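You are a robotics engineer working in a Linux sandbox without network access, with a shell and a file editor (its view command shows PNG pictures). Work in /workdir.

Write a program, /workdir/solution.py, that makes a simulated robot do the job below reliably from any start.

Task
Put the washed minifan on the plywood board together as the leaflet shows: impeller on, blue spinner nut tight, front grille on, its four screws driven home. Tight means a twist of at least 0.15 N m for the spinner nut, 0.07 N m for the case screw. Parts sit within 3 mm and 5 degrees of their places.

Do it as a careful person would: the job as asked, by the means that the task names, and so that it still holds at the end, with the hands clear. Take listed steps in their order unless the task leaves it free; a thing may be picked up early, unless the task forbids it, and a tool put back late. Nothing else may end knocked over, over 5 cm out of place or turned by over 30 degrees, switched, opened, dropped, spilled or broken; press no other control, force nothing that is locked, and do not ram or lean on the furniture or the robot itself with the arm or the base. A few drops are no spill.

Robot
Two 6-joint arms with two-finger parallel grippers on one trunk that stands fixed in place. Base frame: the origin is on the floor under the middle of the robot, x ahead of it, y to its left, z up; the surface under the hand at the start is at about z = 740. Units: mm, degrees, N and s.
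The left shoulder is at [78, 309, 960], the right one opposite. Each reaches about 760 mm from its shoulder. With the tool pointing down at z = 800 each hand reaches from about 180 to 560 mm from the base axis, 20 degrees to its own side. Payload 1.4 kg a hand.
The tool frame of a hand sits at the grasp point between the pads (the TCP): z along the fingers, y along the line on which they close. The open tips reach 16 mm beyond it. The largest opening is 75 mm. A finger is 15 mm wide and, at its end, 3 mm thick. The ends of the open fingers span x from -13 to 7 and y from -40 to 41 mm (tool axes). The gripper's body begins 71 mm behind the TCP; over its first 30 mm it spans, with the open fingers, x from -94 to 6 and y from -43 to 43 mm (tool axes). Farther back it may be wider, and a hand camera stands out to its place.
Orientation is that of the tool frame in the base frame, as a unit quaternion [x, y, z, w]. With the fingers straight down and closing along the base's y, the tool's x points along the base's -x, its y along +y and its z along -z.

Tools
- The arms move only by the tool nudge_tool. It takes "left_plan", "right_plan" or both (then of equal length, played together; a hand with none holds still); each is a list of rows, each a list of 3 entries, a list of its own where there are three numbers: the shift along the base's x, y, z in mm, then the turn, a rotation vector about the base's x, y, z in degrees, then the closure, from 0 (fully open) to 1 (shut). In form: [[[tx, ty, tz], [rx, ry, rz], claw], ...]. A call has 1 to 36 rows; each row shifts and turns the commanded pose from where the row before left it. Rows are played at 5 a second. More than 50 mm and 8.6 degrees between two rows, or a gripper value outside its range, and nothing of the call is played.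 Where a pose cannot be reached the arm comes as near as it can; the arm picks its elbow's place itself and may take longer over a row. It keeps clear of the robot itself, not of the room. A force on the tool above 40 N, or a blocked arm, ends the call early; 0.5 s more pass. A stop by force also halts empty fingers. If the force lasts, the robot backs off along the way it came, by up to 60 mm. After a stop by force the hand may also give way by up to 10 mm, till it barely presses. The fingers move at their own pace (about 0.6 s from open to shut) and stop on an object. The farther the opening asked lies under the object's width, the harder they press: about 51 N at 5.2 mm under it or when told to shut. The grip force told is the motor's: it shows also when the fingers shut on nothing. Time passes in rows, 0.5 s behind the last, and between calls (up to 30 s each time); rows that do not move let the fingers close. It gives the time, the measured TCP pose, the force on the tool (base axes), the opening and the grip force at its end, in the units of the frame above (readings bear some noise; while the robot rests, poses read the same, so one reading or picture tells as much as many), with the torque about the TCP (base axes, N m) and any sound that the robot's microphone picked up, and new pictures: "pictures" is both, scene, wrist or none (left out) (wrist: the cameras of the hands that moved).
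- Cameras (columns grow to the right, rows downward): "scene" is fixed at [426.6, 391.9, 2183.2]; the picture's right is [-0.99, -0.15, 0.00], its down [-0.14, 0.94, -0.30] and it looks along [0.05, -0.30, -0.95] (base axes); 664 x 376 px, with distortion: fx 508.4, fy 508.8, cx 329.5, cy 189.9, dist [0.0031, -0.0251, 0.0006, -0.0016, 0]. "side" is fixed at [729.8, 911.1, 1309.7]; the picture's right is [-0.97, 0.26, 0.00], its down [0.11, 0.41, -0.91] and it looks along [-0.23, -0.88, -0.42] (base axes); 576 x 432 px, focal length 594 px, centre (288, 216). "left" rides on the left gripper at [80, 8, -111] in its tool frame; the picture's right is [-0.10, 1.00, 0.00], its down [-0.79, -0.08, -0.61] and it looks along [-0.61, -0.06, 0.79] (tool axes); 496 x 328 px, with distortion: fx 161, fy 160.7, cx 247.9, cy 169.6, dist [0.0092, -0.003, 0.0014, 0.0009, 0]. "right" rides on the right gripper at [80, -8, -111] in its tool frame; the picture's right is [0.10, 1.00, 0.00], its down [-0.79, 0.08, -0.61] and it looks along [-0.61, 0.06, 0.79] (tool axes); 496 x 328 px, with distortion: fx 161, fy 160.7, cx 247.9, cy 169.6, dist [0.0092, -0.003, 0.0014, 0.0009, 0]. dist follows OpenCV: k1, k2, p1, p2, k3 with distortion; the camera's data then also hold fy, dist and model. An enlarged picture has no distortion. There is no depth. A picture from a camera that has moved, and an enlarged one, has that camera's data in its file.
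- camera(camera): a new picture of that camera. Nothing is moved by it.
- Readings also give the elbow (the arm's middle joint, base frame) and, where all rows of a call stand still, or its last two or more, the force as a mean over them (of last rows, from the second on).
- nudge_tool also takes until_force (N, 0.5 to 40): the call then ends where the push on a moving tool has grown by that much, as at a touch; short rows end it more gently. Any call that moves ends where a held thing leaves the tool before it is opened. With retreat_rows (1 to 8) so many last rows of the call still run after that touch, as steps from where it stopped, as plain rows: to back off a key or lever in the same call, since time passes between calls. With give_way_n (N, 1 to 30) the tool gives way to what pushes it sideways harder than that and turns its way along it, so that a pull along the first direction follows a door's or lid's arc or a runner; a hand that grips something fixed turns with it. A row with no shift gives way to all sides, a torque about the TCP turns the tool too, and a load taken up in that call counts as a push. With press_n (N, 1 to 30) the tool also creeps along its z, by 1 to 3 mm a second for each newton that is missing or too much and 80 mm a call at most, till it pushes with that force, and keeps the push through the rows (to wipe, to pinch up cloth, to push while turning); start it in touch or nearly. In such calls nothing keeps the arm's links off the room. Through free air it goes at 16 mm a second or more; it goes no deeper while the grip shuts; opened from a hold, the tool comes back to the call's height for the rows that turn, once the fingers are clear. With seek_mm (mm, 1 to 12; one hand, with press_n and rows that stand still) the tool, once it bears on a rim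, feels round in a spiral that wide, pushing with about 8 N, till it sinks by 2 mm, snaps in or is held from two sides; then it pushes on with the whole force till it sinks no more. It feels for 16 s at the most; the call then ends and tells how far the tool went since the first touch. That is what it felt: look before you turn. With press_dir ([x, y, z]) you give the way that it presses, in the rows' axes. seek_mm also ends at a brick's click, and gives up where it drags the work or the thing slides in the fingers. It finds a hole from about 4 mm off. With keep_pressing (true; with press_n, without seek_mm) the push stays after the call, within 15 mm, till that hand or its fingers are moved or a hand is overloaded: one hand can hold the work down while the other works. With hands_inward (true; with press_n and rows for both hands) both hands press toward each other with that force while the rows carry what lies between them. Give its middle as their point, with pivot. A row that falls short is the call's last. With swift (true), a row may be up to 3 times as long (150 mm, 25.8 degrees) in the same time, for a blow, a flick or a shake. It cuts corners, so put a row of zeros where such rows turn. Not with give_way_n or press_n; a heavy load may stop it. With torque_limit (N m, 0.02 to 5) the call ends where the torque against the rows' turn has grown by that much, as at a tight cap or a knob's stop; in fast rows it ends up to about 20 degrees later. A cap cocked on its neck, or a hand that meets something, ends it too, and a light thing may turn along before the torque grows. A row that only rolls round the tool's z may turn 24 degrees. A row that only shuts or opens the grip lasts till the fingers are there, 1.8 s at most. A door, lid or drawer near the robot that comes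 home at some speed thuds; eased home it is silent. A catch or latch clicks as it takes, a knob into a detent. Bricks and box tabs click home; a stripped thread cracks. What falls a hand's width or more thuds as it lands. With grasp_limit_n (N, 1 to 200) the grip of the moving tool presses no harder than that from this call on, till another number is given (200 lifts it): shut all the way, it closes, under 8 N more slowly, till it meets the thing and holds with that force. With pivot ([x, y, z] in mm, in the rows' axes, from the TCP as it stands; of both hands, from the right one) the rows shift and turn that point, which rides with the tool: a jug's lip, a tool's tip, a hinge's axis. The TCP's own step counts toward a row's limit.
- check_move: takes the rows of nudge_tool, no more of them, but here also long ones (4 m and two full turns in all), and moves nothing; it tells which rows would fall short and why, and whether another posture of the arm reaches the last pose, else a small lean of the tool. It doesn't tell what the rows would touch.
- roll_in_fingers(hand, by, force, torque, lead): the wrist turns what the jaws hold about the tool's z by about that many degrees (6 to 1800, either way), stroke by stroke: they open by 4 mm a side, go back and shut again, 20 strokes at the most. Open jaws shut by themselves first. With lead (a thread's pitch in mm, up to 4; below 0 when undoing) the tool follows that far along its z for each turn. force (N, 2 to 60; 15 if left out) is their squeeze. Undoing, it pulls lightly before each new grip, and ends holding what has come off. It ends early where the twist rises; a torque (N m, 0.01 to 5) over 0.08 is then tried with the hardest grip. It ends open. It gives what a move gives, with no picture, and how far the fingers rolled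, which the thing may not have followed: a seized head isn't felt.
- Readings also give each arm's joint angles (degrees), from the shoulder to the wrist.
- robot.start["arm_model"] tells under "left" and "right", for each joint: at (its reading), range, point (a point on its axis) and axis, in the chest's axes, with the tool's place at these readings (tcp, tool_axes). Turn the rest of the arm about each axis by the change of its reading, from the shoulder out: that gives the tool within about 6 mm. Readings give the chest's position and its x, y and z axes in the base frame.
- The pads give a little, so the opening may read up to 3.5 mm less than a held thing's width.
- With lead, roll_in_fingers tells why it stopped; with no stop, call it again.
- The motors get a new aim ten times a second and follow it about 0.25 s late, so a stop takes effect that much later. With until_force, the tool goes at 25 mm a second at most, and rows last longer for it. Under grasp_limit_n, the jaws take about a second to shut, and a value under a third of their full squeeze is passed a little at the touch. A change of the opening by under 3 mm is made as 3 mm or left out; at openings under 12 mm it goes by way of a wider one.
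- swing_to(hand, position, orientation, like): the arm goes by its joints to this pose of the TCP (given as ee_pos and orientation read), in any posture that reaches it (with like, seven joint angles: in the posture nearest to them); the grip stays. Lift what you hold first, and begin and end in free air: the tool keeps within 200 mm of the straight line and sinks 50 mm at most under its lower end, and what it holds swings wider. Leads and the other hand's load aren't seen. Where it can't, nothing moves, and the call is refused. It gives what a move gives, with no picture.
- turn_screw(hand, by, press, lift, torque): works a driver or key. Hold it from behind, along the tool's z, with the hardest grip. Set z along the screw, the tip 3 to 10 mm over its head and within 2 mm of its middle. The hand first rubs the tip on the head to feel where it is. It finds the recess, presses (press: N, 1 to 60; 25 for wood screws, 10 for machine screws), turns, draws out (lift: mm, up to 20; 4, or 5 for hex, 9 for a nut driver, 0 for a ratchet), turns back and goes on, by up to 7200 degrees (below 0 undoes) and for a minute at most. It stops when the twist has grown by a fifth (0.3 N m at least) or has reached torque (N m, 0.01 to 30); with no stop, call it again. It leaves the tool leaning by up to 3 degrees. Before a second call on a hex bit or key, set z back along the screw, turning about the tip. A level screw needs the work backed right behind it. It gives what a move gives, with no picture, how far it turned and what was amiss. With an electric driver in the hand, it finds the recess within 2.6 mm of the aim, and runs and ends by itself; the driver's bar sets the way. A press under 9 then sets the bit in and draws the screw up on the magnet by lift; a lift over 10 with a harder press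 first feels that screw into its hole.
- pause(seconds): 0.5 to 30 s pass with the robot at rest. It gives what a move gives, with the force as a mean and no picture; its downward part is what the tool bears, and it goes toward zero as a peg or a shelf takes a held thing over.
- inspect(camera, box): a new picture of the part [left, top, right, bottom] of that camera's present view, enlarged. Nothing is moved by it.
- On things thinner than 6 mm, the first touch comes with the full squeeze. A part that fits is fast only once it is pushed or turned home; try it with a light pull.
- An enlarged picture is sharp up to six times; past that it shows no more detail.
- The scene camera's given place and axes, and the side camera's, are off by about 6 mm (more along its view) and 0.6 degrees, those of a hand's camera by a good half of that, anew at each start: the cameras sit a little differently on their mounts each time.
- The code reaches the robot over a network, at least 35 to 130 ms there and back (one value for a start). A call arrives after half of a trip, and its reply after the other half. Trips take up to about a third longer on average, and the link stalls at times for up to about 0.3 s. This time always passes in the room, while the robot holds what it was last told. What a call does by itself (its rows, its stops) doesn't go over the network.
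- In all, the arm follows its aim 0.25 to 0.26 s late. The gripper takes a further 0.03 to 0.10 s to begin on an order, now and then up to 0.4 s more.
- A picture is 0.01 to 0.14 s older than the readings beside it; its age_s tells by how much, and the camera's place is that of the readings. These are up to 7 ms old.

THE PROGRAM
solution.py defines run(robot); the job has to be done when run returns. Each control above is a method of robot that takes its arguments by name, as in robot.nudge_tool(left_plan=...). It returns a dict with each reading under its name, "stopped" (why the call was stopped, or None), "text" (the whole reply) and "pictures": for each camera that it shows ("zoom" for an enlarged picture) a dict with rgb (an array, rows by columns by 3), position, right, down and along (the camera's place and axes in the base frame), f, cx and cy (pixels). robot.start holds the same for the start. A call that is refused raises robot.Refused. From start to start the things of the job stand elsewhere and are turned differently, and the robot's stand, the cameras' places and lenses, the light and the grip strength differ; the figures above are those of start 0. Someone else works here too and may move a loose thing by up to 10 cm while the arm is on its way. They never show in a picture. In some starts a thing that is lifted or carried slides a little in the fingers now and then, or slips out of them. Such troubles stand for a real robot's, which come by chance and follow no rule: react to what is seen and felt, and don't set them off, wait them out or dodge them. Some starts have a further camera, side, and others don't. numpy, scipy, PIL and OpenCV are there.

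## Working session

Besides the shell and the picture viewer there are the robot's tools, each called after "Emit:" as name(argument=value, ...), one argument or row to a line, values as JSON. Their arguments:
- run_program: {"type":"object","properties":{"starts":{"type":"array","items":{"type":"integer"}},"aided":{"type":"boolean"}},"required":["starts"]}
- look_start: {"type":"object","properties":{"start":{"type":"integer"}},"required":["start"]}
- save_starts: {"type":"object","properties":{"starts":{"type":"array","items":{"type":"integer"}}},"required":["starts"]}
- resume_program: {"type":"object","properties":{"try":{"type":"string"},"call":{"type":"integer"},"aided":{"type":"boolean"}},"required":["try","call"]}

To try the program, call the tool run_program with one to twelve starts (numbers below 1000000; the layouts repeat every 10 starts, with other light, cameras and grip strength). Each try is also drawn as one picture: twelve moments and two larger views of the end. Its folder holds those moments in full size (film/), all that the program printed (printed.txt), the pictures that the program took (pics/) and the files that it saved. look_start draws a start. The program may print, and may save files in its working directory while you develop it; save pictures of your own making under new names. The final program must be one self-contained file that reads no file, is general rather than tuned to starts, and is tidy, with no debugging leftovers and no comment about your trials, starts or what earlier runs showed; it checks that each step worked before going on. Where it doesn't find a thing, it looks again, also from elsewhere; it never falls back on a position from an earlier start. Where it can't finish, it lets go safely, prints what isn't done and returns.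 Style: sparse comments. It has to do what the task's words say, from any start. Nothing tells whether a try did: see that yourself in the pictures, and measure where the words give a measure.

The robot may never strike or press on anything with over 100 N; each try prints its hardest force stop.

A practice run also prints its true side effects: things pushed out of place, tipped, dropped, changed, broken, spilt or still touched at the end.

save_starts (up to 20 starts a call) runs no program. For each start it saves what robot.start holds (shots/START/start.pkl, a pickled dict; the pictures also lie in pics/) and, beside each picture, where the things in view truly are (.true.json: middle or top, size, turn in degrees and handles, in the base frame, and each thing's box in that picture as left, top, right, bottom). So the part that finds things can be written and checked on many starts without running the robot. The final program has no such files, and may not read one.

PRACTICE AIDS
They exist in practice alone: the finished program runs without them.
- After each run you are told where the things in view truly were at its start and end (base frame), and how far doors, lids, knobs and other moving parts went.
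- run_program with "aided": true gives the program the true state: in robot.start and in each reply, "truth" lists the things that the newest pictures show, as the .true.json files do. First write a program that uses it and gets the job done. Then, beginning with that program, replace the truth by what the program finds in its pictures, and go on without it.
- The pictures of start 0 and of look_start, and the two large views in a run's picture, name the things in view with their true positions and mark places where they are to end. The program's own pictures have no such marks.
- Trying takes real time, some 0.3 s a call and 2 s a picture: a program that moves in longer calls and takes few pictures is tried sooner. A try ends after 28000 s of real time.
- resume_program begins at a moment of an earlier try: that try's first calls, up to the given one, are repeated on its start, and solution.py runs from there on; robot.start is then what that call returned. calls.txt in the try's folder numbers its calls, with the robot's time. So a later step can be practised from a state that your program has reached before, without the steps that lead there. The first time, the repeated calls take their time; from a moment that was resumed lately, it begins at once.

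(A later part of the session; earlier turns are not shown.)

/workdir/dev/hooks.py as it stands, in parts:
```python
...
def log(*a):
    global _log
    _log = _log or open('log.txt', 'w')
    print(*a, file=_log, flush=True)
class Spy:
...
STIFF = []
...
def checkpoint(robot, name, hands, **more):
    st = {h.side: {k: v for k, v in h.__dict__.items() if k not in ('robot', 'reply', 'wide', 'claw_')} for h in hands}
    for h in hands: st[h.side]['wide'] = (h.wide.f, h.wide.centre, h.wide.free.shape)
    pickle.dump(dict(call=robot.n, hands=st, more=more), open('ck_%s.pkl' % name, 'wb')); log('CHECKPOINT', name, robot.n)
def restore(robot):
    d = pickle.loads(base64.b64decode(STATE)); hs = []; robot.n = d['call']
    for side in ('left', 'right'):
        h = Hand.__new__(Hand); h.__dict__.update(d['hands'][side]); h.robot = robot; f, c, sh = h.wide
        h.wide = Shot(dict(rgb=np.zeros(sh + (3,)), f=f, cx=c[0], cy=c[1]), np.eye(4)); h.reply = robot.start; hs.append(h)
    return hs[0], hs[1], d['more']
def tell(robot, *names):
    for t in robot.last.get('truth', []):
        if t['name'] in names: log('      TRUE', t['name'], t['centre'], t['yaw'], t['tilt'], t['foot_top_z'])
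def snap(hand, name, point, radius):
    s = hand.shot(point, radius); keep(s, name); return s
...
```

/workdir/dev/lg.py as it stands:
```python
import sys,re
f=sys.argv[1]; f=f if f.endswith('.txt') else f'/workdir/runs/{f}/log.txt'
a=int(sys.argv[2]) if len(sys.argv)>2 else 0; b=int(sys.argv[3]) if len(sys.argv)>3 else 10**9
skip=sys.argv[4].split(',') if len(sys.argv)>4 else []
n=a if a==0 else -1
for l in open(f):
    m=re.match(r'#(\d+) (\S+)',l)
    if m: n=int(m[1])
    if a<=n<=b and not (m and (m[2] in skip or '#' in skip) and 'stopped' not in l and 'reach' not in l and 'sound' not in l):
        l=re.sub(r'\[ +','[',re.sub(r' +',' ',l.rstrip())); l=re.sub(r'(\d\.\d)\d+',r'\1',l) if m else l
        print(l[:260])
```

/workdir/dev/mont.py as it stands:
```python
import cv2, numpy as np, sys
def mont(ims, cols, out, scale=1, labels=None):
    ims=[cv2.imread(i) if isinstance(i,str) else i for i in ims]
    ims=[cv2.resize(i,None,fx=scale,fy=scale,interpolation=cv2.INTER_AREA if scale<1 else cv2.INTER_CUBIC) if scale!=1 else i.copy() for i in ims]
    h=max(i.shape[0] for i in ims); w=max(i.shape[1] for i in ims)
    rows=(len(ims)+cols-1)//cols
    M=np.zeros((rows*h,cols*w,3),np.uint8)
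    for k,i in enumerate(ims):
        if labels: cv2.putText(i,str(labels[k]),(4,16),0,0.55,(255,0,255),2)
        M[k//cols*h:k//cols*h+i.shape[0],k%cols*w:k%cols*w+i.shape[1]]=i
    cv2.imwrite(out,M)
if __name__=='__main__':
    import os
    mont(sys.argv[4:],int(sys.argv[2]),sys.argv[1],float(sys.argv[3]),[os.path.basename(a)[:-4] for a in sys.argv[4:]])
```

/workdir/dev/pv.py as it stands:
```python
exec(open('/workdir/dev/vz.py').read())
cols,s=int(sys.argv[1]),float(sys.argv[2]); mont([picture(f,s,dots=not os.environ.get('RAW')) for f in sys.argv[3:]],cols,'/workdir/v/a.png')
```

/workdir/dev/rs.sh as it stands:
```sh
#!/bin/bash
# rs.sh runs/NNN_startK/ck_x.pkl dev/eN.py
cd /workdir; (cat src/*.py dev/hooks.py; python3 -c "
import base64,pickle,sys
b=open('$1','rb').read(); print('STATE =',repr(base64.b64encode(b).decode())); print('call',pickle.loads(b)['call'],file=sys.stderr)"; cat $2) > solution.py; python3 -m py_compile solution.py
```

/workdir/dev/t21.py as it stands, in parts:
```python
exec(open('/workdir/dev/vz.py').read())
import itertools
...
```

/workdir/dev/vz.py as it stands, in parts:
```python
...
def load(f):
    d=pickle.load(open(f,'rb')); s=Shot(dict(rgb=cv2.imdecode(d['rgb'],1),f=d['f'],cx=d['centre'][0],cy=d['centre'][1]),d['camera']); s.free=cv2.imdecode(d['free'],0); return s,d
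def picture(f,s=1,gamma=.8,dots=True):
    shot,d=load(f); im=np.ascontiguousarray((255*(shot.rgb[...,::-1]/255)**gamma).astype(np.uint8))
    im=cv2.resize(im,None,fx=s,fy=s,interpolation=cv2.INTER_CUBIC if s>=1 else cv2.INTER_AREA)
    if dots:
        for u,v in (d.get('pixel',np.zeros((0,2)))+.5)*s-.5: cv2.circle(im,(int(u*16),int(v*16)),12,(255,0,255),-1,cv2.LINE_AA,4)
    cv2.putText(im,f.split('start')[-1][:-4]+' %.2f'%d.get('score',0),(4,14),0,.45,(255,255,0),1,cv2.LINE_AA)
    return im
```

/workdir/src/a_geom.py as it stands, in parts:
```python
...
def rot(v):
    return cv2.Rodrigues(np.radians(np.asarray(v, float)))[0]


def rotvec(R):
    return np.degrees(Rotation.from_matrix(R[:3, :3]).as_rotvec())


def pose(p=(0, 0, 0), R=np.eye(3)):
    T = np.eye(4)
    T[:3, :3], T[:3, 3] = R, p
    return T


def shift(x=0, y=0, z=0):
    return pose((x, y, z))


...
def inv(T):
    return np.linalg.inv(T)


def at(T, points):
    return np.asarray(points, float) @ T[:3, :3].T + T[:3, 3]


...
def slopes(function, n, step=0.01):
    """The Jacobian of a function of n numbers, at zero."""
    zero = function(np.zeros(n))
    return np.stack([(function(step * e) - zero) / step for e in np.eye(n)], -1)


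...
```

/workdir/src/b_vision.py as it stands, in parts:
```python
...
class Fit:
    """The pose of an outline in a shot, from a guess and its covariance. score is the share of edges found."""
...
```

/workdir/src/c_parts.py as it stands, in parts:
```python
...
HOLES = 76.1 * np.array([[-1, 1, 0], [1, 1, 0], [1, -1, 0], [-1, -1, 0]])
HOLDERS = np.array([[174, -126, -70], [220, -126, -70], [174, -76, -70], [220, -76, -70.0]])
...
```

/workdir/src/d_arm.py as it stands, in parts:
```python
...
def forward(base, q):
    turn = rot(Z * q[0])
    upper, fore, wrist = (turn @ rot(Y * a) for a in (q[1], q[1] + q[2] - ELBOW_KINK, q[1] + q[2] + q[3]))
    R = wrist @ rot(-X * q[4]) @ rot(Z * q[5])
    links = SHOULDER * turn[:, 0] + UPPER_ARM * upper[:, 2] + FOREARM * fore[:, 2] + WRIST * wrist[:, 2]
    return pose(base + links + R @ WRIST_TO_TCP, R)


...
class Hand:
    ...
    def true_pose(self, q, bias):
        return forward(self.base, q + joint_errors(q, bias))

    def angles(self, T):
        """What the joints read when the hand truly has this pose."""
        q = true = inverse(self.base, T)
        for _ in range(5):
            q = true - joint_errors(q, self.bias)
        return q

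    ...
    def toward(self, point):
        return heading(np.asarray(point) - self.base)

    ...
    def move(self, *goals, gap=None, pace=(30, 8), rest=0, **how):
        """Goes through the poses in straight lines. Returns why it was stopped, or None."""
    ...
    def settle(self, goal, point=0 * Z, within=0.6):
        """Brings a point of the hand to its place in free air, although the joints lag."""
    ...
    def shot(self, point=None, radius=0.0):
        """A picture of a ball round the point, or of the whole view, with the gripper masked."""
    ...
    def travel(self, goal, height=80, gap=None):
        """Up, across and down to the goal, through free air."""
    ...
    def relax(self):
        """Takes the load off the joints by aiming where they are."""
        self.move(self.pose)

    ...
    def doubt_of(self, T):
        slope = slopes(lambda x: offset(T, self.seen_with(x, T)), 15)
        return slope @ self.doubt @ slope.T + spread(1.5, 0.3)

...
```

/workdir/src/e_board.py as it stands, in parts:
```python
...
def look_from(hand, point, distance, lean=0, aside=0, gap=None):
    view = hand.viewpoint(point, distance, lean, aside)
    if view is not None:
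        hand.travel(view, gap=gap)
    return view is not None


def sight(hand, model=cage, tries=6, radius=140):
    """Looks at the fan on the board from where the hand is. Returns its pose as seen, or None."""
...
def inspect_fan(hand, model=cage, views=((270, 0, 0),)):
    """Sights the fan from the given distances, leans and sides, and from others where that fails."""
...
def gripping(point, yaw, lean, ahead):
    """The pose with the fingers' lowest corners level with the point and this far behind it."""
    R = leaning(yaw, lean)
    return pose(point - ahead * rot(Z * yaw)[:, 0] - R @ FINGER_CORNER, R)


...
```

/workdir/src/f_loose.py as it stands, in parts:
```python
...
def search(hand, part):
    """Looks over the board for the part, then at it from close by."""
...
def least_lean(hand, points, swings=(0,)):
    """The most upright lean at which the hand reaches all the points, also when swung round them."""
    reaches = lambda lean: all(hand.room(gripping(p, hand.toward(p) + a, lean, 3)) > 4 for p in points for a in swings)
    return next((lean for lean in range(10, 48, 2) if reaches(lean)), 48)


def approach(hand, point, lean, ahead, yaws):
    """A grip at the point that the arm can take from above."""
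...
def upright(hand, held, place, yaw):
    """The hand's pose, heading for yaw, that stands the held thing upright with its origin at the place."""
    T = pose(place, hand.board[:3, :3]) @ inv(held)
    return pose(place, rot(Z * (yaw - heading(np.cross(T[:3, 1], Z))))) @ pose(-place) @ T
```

View /workdir/v/b.png

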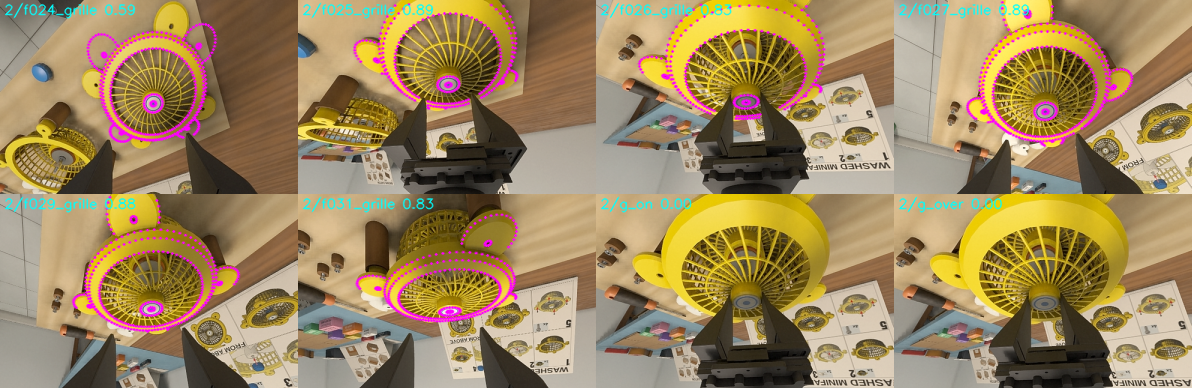

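View /workdir/v/a.png

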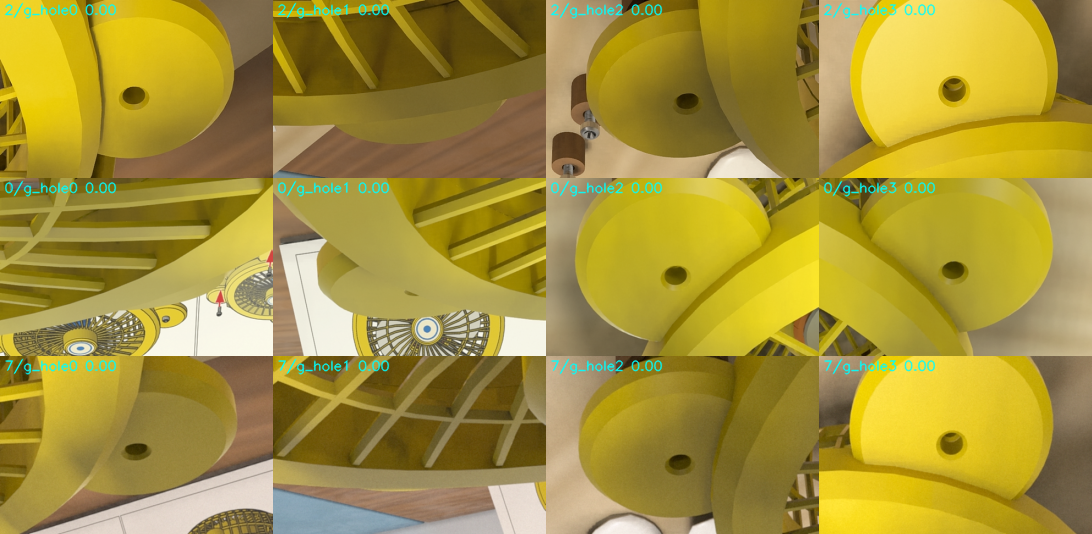

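```bash
cd /workdir && python3 - <<'EOF'
import re,numpy as np,glob
np.set_printoptions(precision=2,suppress=True,linewidth=170)
L=[l for l in open('runs/019_start2/log.txt') if l.startswith('#')]
M=np.array([eval(re.search(r' M (\[.*?\])',l)[1]) for l in L[:64]])
for k,n in enumerate(['close','turned','open','back']): print(n,M[k::4,2],M[k::4].std(0))
for st in ('020_start2','020_start4','020_start7','019_start2'):
    S=np.load(f'runs/{st}/stiff.npy'); S=S[abs(S[:,:6]).max(1)<4]
    print(st,len(S),'K',[round(float(np.polyfit(np.radians(S[:,j]),S[:,6+j],1)[0]),1) for j in range(6)],'corr',np.array([np.corrcoef(S[:,j],S[:,6+j])[0,1] for j in range(6)]),'sd dq',S[:,:6].std(0))
EOF
python3 dev/lg.py 020_start2 50 64 travel,settle | cut -c1-200; grep -c . runs/020_start2/log.txt; sed -n '/CHECKPOINT g_over/,/TRUE/p' runs/020_start3/log.txt | cut -c1-190
```

```text
close [-0.01  0.02 -0.02 -0.03 -0.01  0.02  0.03  0.03  0.03  0.03  0.02  0.02 -0.04 -0.01 -0.01  0.  ] [0.09 0.06 0.02]
turned [ 0.    0.02  0.03  0.04  0.04  0.    0.06  0.06  0.03  0.09  0.09  0.05  0.06  0.04  0.02 -0.08] [0.08 0.11 0.04]
open [ 0.    0.01  0.    0.04  0.01 -0.03 -0.01 -0.02  0.02  0.01  0.02 -0.01 -0.04  0.   -0.01 -0.05] [0.03 0.02 0.02]
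back [-0.04 -0.02 -0.01 -0.01 -0.02  0.01 -0.02 -0.01 -0.05 -0.05  0.04 -0.01 -0.03 -0.07 -0.01  0.01] [0.04 0.04 0.03]
020_start2 55 K [10.6, 39.8, -4.8, 2.6, 9.2, 0.9] corr [ 0.09  0.27 -0.06  0.05  0.3   0.07] sd dq [0.12 0.34 0.61 0.59 0.18 0.22]
020_start4 47 K [7.5, 9.8, 2.0, 1.5, -6.1, 2.2] corr [ 0.06  0.09  0.04  0.03 -0.28  0.22] sd dq [0.11 0.49 0.9  0.68 0.26 0.29]
020_start7 47 K [-31.6, 39.5, -23.2, 18.6, 7.0, 2.0] corr [-0.19  0.44 -0.39  0.3   0.3   0.17] sd dq [0.11 0.47 0.75 0.53 0.26 0.25]
019_start2 73 K [41.4, -22.2, 12.9, -12.1, 14.3, 13.2] corr [ 0.11 -0.25  0.21 -0.2   0.69  0.65] sd dq [0.08 0.42 0.83 0.7  0.46 0.43]
 f021_grille score 0.90 n 270 off [-0.2 0.76 0.49 0.04 -0.1 0.01] 0.3s
#53 pick t90.9 l at [-254.1 -2.2 -43.3] err [-0.9 -0.2 -0.3] [0.0 0.1 0.0] F [-0.9 0.1 0.1] M [-0.0, 0.0, -0.0] gap 66.0 0.1
#55 pick t93.5 l at [-254.4 -0.8 -43.5] err [0.3 0.3 -0.5] [0.0 0.1 0.0] F [-0.4 -0.8 -0.3] M [0.0, -0.0, 0.0] gap 41.0 34.1
#56 pick t95.2 l at [-253.6 -0.1 -19.2] err [0. 0. 0.] [0. 0. 0.] F [2.4 0.4 -1.2] M [0.0, 0.0, 0.0] gap 25.8 0.0 stopped in row 6 (left hand): the held thing left the tool; the commanded pose is now 
#57 pick t96.2 l at [-253.4 -0.3 -19.4] err [-0.1 -0.2 -0.2] [0. 0. 0.] F [-1.4 -0.2 0.1] M [0.0, -0.0, -0.0] gap 66.5 0.1
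 f022_grille score 0.89 n 429 off [-4.72 3.98 1.31 -0.05 0.12 0.03] 0.2s
 f023_grille score 0.63 n 425 off [-2.1 5.86 1.41 0.06 0.07 -14.79] 0.2s
 f024_grille score 0.59 n 426 off [1.1 6.14 1.51 0.05 -0.01 2.17] 0.2s
114
CHECKPOINT g_over 63
#64 run t110.3 l at [-2.   -3.79 44.05] err [0.24 1.32 1.11] [-0.02 -0.2   0.11] F [-0.8  0.1 -1.1] M [-0.04, -0.02, 0.0] gap 40.8 35.3  
   z 6 [-1.32  0.35  7.19  0.2  -0.01  0.12]
#65 run t111.7 l at [-1.36 -2.84 43.26] err [1.19 0.6  3.24] [-0.27 -0.42  0.05] F [-0.2 -0.8  2.4] M [0.26, 0.08, 0.05] gap 40.8 35.1  
   z 3 [-0.52  1.45  6.43  0.43 -0.24  0.05]
#66 run t113.1 l at [-0.83 -2.4  42.48] err [1.62 0.08 5.36] [-0.21 -0.9   0.06] F [ 0.  -2.4  8.6] M [0.35, -0.08, 0.05] gap 40.8 35.4  
   z 0 [-0.05  2.2   5.68  0.91 -0.17  0.09]
#67 run t114.5 l at [-2.43 -2.08 40.65] err [2.06 1.66 6.58] [ 0.45 -1.21 -0.51] F [-2.2  2.2  5.3] M [0.15, -0.04, -0.17] gap 40.8 35.1  
   z -3 [-2.06  2.7   3.87  1.2   0.55 -0.43]
#68 run t115.9 l at [-3.21 -2.46 37.54] err [1.68 2.45 6.5 ] [ 0.28 -0.95 -0.07] F [-4.5  3.5  3.7] M [-0.25, -0.11, -0.06] gap 40.8 35.6  
   z -6 [-2.74  2.16  0.74  0.94  0.34 -0.01]
      TRUE front grille [488.0, -40.0, 854.0] -93.0 1 [834.0, 875.0]
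```

```bash
cd /workdir && python3 - <<'EOF'
import re,numpy as np,glob
np.set_printoptions(precision=2,suppress=True,linewidth=170)
for f in sorted(glob.glob('runs/*/stiff.npy')):
    S=np.load(f); k=(abs(S[:,6:12]).max(1)>4.5)
    if k.sum()>2: print(f); print(S[k][:14,:12])
EOF
```

```text
(no output)
```

```bash
cd /workdir && cat > dev/e16.py <<'EOF'
def run(robot):
    robot=Spy(robot); L,R,more=restore(robot); h=R; home=more['home']
    inspect_fan(h,grille)
    top=at(h.board,HOLDERS[2]); hole=at(h.board,HOLES[0])
    lean=least_lean(h,[hole+14*Z,hole+45*Z],(-20,20)); yaw=approach(h,top+6*Z,lean,0,h.toward(top)+np.array([0,15,-15,30,-30,45,60,75,90])); log('lean',lean,yaw,h.toward(top))
    h.travel(gripping(top+36*Z,yaw,lean,0),gap=22)
    fit=Fit(h.shot(at(h.board,HOLDERS.mean(0)),55),holders,h.board,h.doubt_of(h.board),12); top=at(fit.pose,HOLDERS[2])
    snap(h,'s_hover',top+5*Z,12)
    grip=gripping(top+5.5*Z,yaw,lean,0); h.move(shift(z=12)@grip,grip,pace=(7,4),rest=1); h.settle(grip,within=.7); snap(h,'s_around',top+5*Z,12)
    h.move(gap=0,rest=1,grasp_limit_n=30); held=inv(h.pose)@pose(top-6.5*Z,h.board[:3,:3]); held[1,3]=0
    h.move(shift(z=20)@grip,pace=(4,4)); snap(h,'s_lifted',at(h.pose@held,9*Z),12); tell(robot,'case screw')
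    h.travel(upright(h,held,hole+25*Z,h.toward(hole)),70)
    seen=sight(h,grille); log('seen',seen is not None); seen=h.board if seen is None else seen
    yaw=h.toward(hole); goal=lambda z:upright(h,held,at(seen,HOLES[0]+z*Z),yaw); where=lambda: at(inv(seen)@h.pose,held[:3,3])-HOLES[0]
    h.settle(goal(10),held[:3,3]); snap(h,'s_over',at(seen,HOLES[0]+12*Z),14)
    look_from(L,at(L.board,HOLES[0]),280,10); snap(L,'s_obs0',at(L.board,HOLES[0]+12*Z),14)
    checkpoint(robot,'s_over',(L,R),home=home,held=held,seen=seen)
    for z in range(8,-9,-2):
        h.move(goal(z),pace=(1,2)); log('   z',z,where())
        if z in(4,-2,-8): snap(L,'s_obs_z%d'%z,at(L.board,HOLES[0]+12*Z),14); tell(robot,'case screw')
    h.relax(); h.move(gap=16,rest=1); h.move(shift(z=30)@h.pose,pace=(5,4)); snap(L,'s_obs_free',at(L.board,HOLES[0]+12*Z),14); tell(robot,'case screw','front grille')
    checkpoint(robot,'s_in',(L,R),home=home,held=held,seen=seen)
    p=at(h.board,(270,-20,-87)); T=gripping(p,h.toward(p),40,0); h.travel(shift(z=10)@T,gap=0)
    J=slopes(lambda x: np.r_[forward(h.base,h.joints+x)[:3,3]/1000*57.296,rotvec(forward(h.base,h.joints+x)@inv(h.reading))],6); K=np.array([80,80,80,10,10,10.])
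    q0=h.angles(T); r=rot(Z*h.toward(p))
    for F in ([0,0,-3],[0,0,-6],[0,0,-10],[0,0,-15],[0,0,-20],[0,4,-20],[0,-4,-20],[4,0,-20],[-4,0,-20],[0,0,-10],[0,0,-3]):
        dq=np.degrees(J.T@np.r_[r@F,0,0,0]/K); h.move(h.true_pose(q0+dq,h.bias),pace=(4,2),rest=3)
        log('  F',F,'read',h.force@r,'dq',dq,'got',h.joints-q0,'tau',STIFF[-1][6:12],'K',STIFF[-1][6:12]/np.radians(STIFF[-1][:6]))
    h.move(shift(z=30)@T,pace=(8,3))
EOF
dev/rs.sh runs/020_start2/ck_grille.pkl dev/e16.py
```

```text
call 108
```

Emit:
resume_program(
  try="020_start2",
  call=108,
  aided=true,
)

```text
start 2: the program ran to its end; ended at 263 s after 58 calls; force stops 2, the hardest at 45 N; side effects: none; picture: runs/021_start2/film.png
truly, at the start (base frame, mm): fan impeller middle [661.0, -109.0, 769.0], turned -76.0 degrees; front grille middle [480.0, 321.0, 773.0], turned -76.0 degrees; spinner nut middle [377.0, 149.0, 763.0], turned -9.0 degrees; case screw middle [458.0, -122.0, 773.0], turned -76.0 degrees; case screw middle [517.0, -154.0, 773.0], turned -76.0 degrees; case screw middle [469.0, -166.0, 773.0], turned -76.0 degrees; cross screwdriver middle [615.0, -238.0, 769.0], turned 14.0 degrees; motor cage middle [547.0, 80.0, 797.0], turned -76.0 degrees; fan board middle [539.0, 78.0, 780.0], turned -76.0 degrees
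truly, at the end (base frame, mm): fan impeller middle [606.0, -212.0, 769.0], turned -76.0 degrees; front grille middle [483.0, -28.0, 854.0], turned -77.0 degrees; spinner nut middle [322.0, 46.0, 763.0], turned -10.0 degrees; case screw middle [547.0, 68.0, 850.0], turned 116.0 degrees; case screw middle [401.0, -226.0, 773.0], turned -77.0 degrees; case screw middle [459.0, -259.0, 773.0], turned -77.0 degrees; case screw middle [411.0, -270.0, 773.0], turned -77.0 degrees; cross screwdriver middle [557.0, -344.0, 769.0], turned 14.0 degrees; motor cage middle [491.0, -25.0, 797.0], turned -77.0 degrees; fan board middle [483.0, -28.0, 780.0], turned -77.0 degrees; perfume box middle [710.0, -526.0, 758.0], turned -79.0 degrees; hair oil box middle [793.0, -506.0, 757.0], turned -74.0 degrees; fan leaflet middle [824.0, 102.0, 873.0], turned -80.0 degrees; serum box middle [875.0, -486.0, 755.0], turned -73.0 degrees; soap box middle [738.0, -643.0, 754.0], turned -72.0 degrees
```

```bash
cd /workdir; grep -v "^#" runs/021_start2/log.txt | tr -s ' '| cut -c1-230;  RAW=1 python3 dev/pv.py 3 0.75 runs/021_start2/s_{hover,around,lifted,over,obs0,obs_z4,obs_z-2,obs_z-8,obs_free}.pkl
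```

```text
 f001_grille score 0.85 n 373 off [ 0.92 0.21 -0.46 0.07 -0.09 -0.01] 0.4s
lean 36 12.38984879461725 12.38984879461725
 f002_holders score 0.70 n 110 off [ 1.14 -4.08 -0.11 0.36 -0.03 -0.05] 0.3s
 TRUE case screw [448.0, -215.0, 793.0] -77.0 3 [784.0, 802.0]
 TRUE case screw [401.0, -226.0, 773.0] -77.0 0 [764.0, 782.0]
 TRUE case screw [459.0, -259.0, 773.0] -77.0 0 [764.0, 782.0]
 TRUE case screw [411.0, -270.0, 773.0] -77.0 0 [764.0, 782.0]
 f003_grille score 0.92 n 100 off [ 0.16 -0.7 1.23 0.03 -0.05 -0.21] 0.2s
seen True
CHECKPOINT s_over 137
 z 8 [-0.43 -0.17 8.53]
 z 6 [-0.43 -0.17 8.53]
 z 4 [ 0.75 -0.56 6.24]
 TRUE case screw [538.0, 62.0, 857.0] -52.0 2 [847.0, 866.0]
 TRUE case screw [401.0, -226.0, 773.0] -77.0 0 [764.0, 782.0]
 TRUE case screw [459.0, -259.0, 773.0] -77.0 0 [764.0, 782.0]
 TRUE case screw [411.0, -270.0, 773.0] -77.0 0 [764.0, 782.0]
 z 2 [ 0.75 -0.56 6.24]
 z 0 [ 0.75 -0.56 6.24]
 z -2 [ 1.32 -0.29 5.94]
 TRUE case screw [539.0, 62.0, 857.0] -52.0 2 [847.0, 866.0]
 TRUE case screw [401.0, -226.0, 773.0] -77.0 0 [764.0, 782.0]
 TRUE case screw [459.0, -259.0, 773.0] -77.0 0 [764.0, 782.0]
 TRUE case screw [411.0, -270.0, 773.0] -77.0 0 [764.0, 782.0]
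 z -4 [ 1.32 -0.29 5.94]
 z -6 [1.03 0.83 4.84]
 z -8 [1.03 0.83 4.84]
 TRUE case screw [540.0, 62.0, 856.0] -52.0 2 [846.0, 865.0]
 TRUE case screw [401.0, -226.0, 773.0] -77.0 0 [764.0, 782.0]
 TRUE case screw [459.0, -259.0, 773.0] -77.0 0 [764.0, 782.0]
 TRUE case screw [411.0, -270.0, 773.0] -77.0 0 [764.0, 782.0]
 TRUE front grille [483.0, -28.0, 854.0] -77.0 0 [834.0, 873.0]
 TRUE case screw [547.0, 68.0, 850.0] 113.0 78 [842.0, 858.0]
 TRUE case screw [401.0, -226.0, 773.0] -77.0 0 [764.0, 782.0]
 TRUE case screw [459.0, -259.0, 773.0] -77.0 0 [764.0, 782.0]
 TRUE case screw [411.0, -270.0, 773.0] -77.0 0 [764.0, 782.0]
CHECKPOINT s_in 153
 F [0, 0, -3] read [-4.49 0.46 14.2 ] dq [0. 0.96 0.63 2.08 0.1 0.01] got [ 0.03 0.07 -0.03 -0.09 0.02 -0.15] tau [-0.23 5.46 2.24 0.76 0.02 0.01] K [388.73 352.3 193.81 20.17 14.82 2.4 ]
 F [0, 0, -6] read [-9.31 -0.67 26.8 ] dq [0. 1.92 1.26 4.15 0.2 0.03] got [ 0.12 0.48 0.52 -1.56 -0.05 -0.11] tau [ 0.25 10.16 3.87 1.35 0.25 0.09] K [-122.66 403.33 302.03 13.58 56.26 39.89]
 F [0, 0, -10] read [-12.01 -0.73 36.7 ] dq [0. 3.2 2.1 6.92 0.34 0.05] got [ 0.07 1.38 0.86 -1.67 0.05 -0.2 ] tau [ 0.26 13.86 5.32 1.92 0.3 0.1 ] K [-205.74 436.22 245.71 12.82 60.8 23.46]
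 F [0, 0, -15] read [-4.11 -0.84 11.6 ] dq [ 0. 4.8 3.15 10.38 0.51 0.07] got [ 0.02 0.72 1. -4.97 -0.08 -0.29] tau [0.39 4.47 1.72 0.69 0.2 0.04] K [-1056.81 62.75 45.9 2.56 19.69 6.55]
 F [0, 0, -20] read [-0.9 -0.19 6.4 ] dq [ 0. 6.41 4.2 13.85 0.68 0.09] got [-0.05 1.44 2.05 -9.47 0.26 -0.17] tau [0.12 2.85 1.61 0.81 0.12 0.02] K [135.44 32.89 42.93 1.99 15.8 3.95]
 F [0, 4, -20] read [ 0.78 -1.31 13.1 ] dq [ 1.34 6.39 4.17 13.74 4.49 1.1 ] got [ 1.2 3.15 1.92 -15.14 5.67 1.74] tau [ 0.57 4.63 2.53 0.45 0.06 -0. ] K [235.55 81.83 64.35 0.89 -3.07 0.09]
 F [0, -4, -20] read [-1.09 0.72 7.4 ] dq [-1.34 6.42 4.22 13.95 -3.13 -0.92] got [ -0.66 3.88 1.81 -16.32 -2.28 -0.32] tau [-0.35 3.39 1.89 1.04 -0.03 -0. ] K [29.86 76.45 44.71 1.96 2.28 0.04]
 F [4, 0, -20] read [-0.2 0. 4.4] dq [-0.01 5.88 3.06 8.99 0.71 0.14] got [ -0.27 5.11 0.1 -16.75 0.83 -0.13] tau [-0.01 2.17 1.35 0.74 -0. -0.01] K [ -2.6 160.04 26.09 1.65 2.11 -2.56]
 F [-4, 0, -20] read [-1.2 0.12 6.2 ] dq [ 0.01 6.93 5.33 18.71 0.65 0.04] got [ -0.05 3.16 2.06 -14.6 0.73 -0.17] tau [-0.06 2.75 1.45 0.79 0.03 0.03] K [-59.36 41.89 25.39 1.35 -23.16 6.87]
 F [0, 0, -10] read [ 0.21 0.4 27.1 ] dq [0. 3.2 2.1 6.92 0.34 0.05] got [-0.04 3.4 -0.35 -5.7 0.69 0.09] tau [-0.22 12.73 8.1 3.88 0.04 0.01] K [ -312.06 -3711.42 189.9 17.6 -6.74 -9.45]
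 F [0, 0, -3] read [ 4.69 -0.57 9.4 ] dq [0. 0.96 0.63 2.08 0.1 0.01] got [ 0.08 1.58 -0.84 -3.01 0.21 0.28] tau [0.27 5.42 4.82 2.39 0.14 0.03] K [-186.19 -497.88 188.28 26.98 -70.36 -6.86]
```

View /workdir/v/a.png

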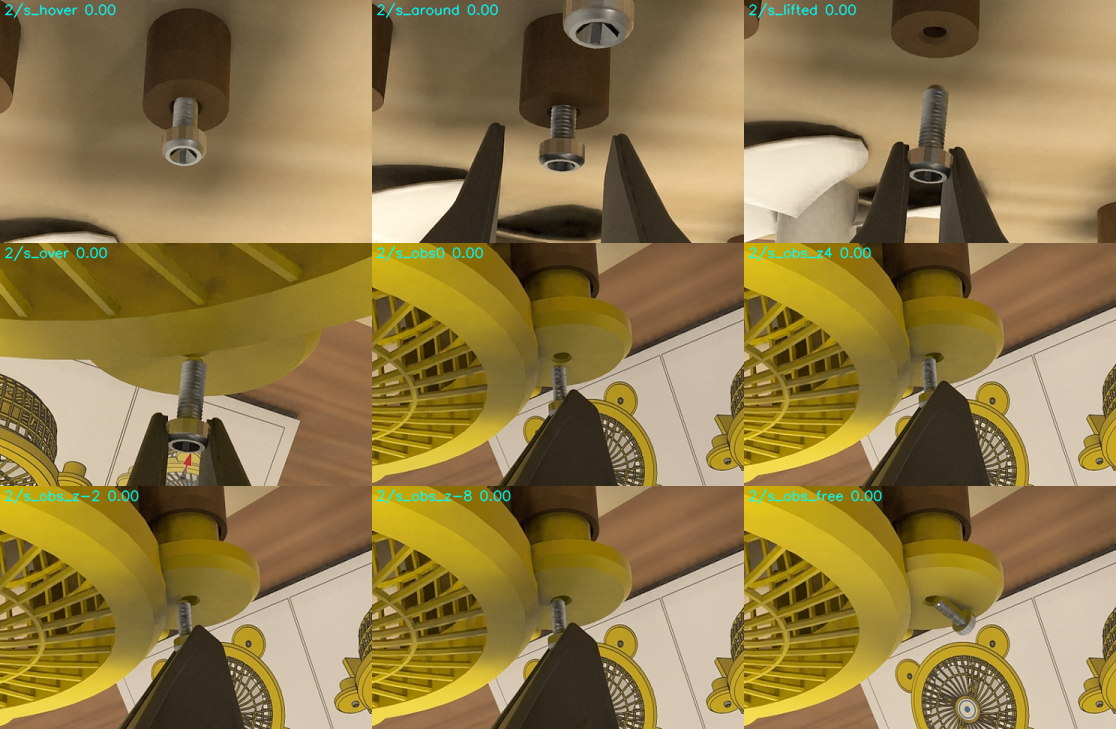

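```bash
cd /workdir && cat > dev/crop.py <<'EOF'
exec(open('/workdir/dev/vz.py').read())
# crop.py cols scale w h file:u:v ...
cols,s,w,h=int(sys.argv[1]),float(sys.argv[2]),int(sys.argv[3]),int(sys.argv[4]); out=[]
for a in sys.argv[5:]:
    f,*uv=a.split(':'); im=picture(f,s,dots=not os.environ.get('RAW')); u,v=[float(x)*s for x in uv] if uv else (im.shape[1]/2,im.shape[0]/2)
    im=cv2.getRectSubPix(im,(int(w*s),int(h*s)),(u,v)); cv2.putText(im,f.split('start')[-1][:-4],(4,14),0,.45,(255,255,0),1,cv2.LINE_AA); out.append(im)
mont(out,cols,'/workdir/v/a.png')
EOF
RAW=1 python3 dev/crop.py 4 2.6 110 110 runs/021_start2/{s_hover.pkl:245:185,s_lifted.pkl:245:190,s_obs0.pkl:255:165,s_obs_free.pkl:270:170,s_around.pkl:300:50} runs/020_start2/g_hole3.pkl:245:165 runs/020_start7/g_hole3.pkl:245:160 runs/020_start0/g_hole2.pkl:238:175
```

```text
(no output)
```

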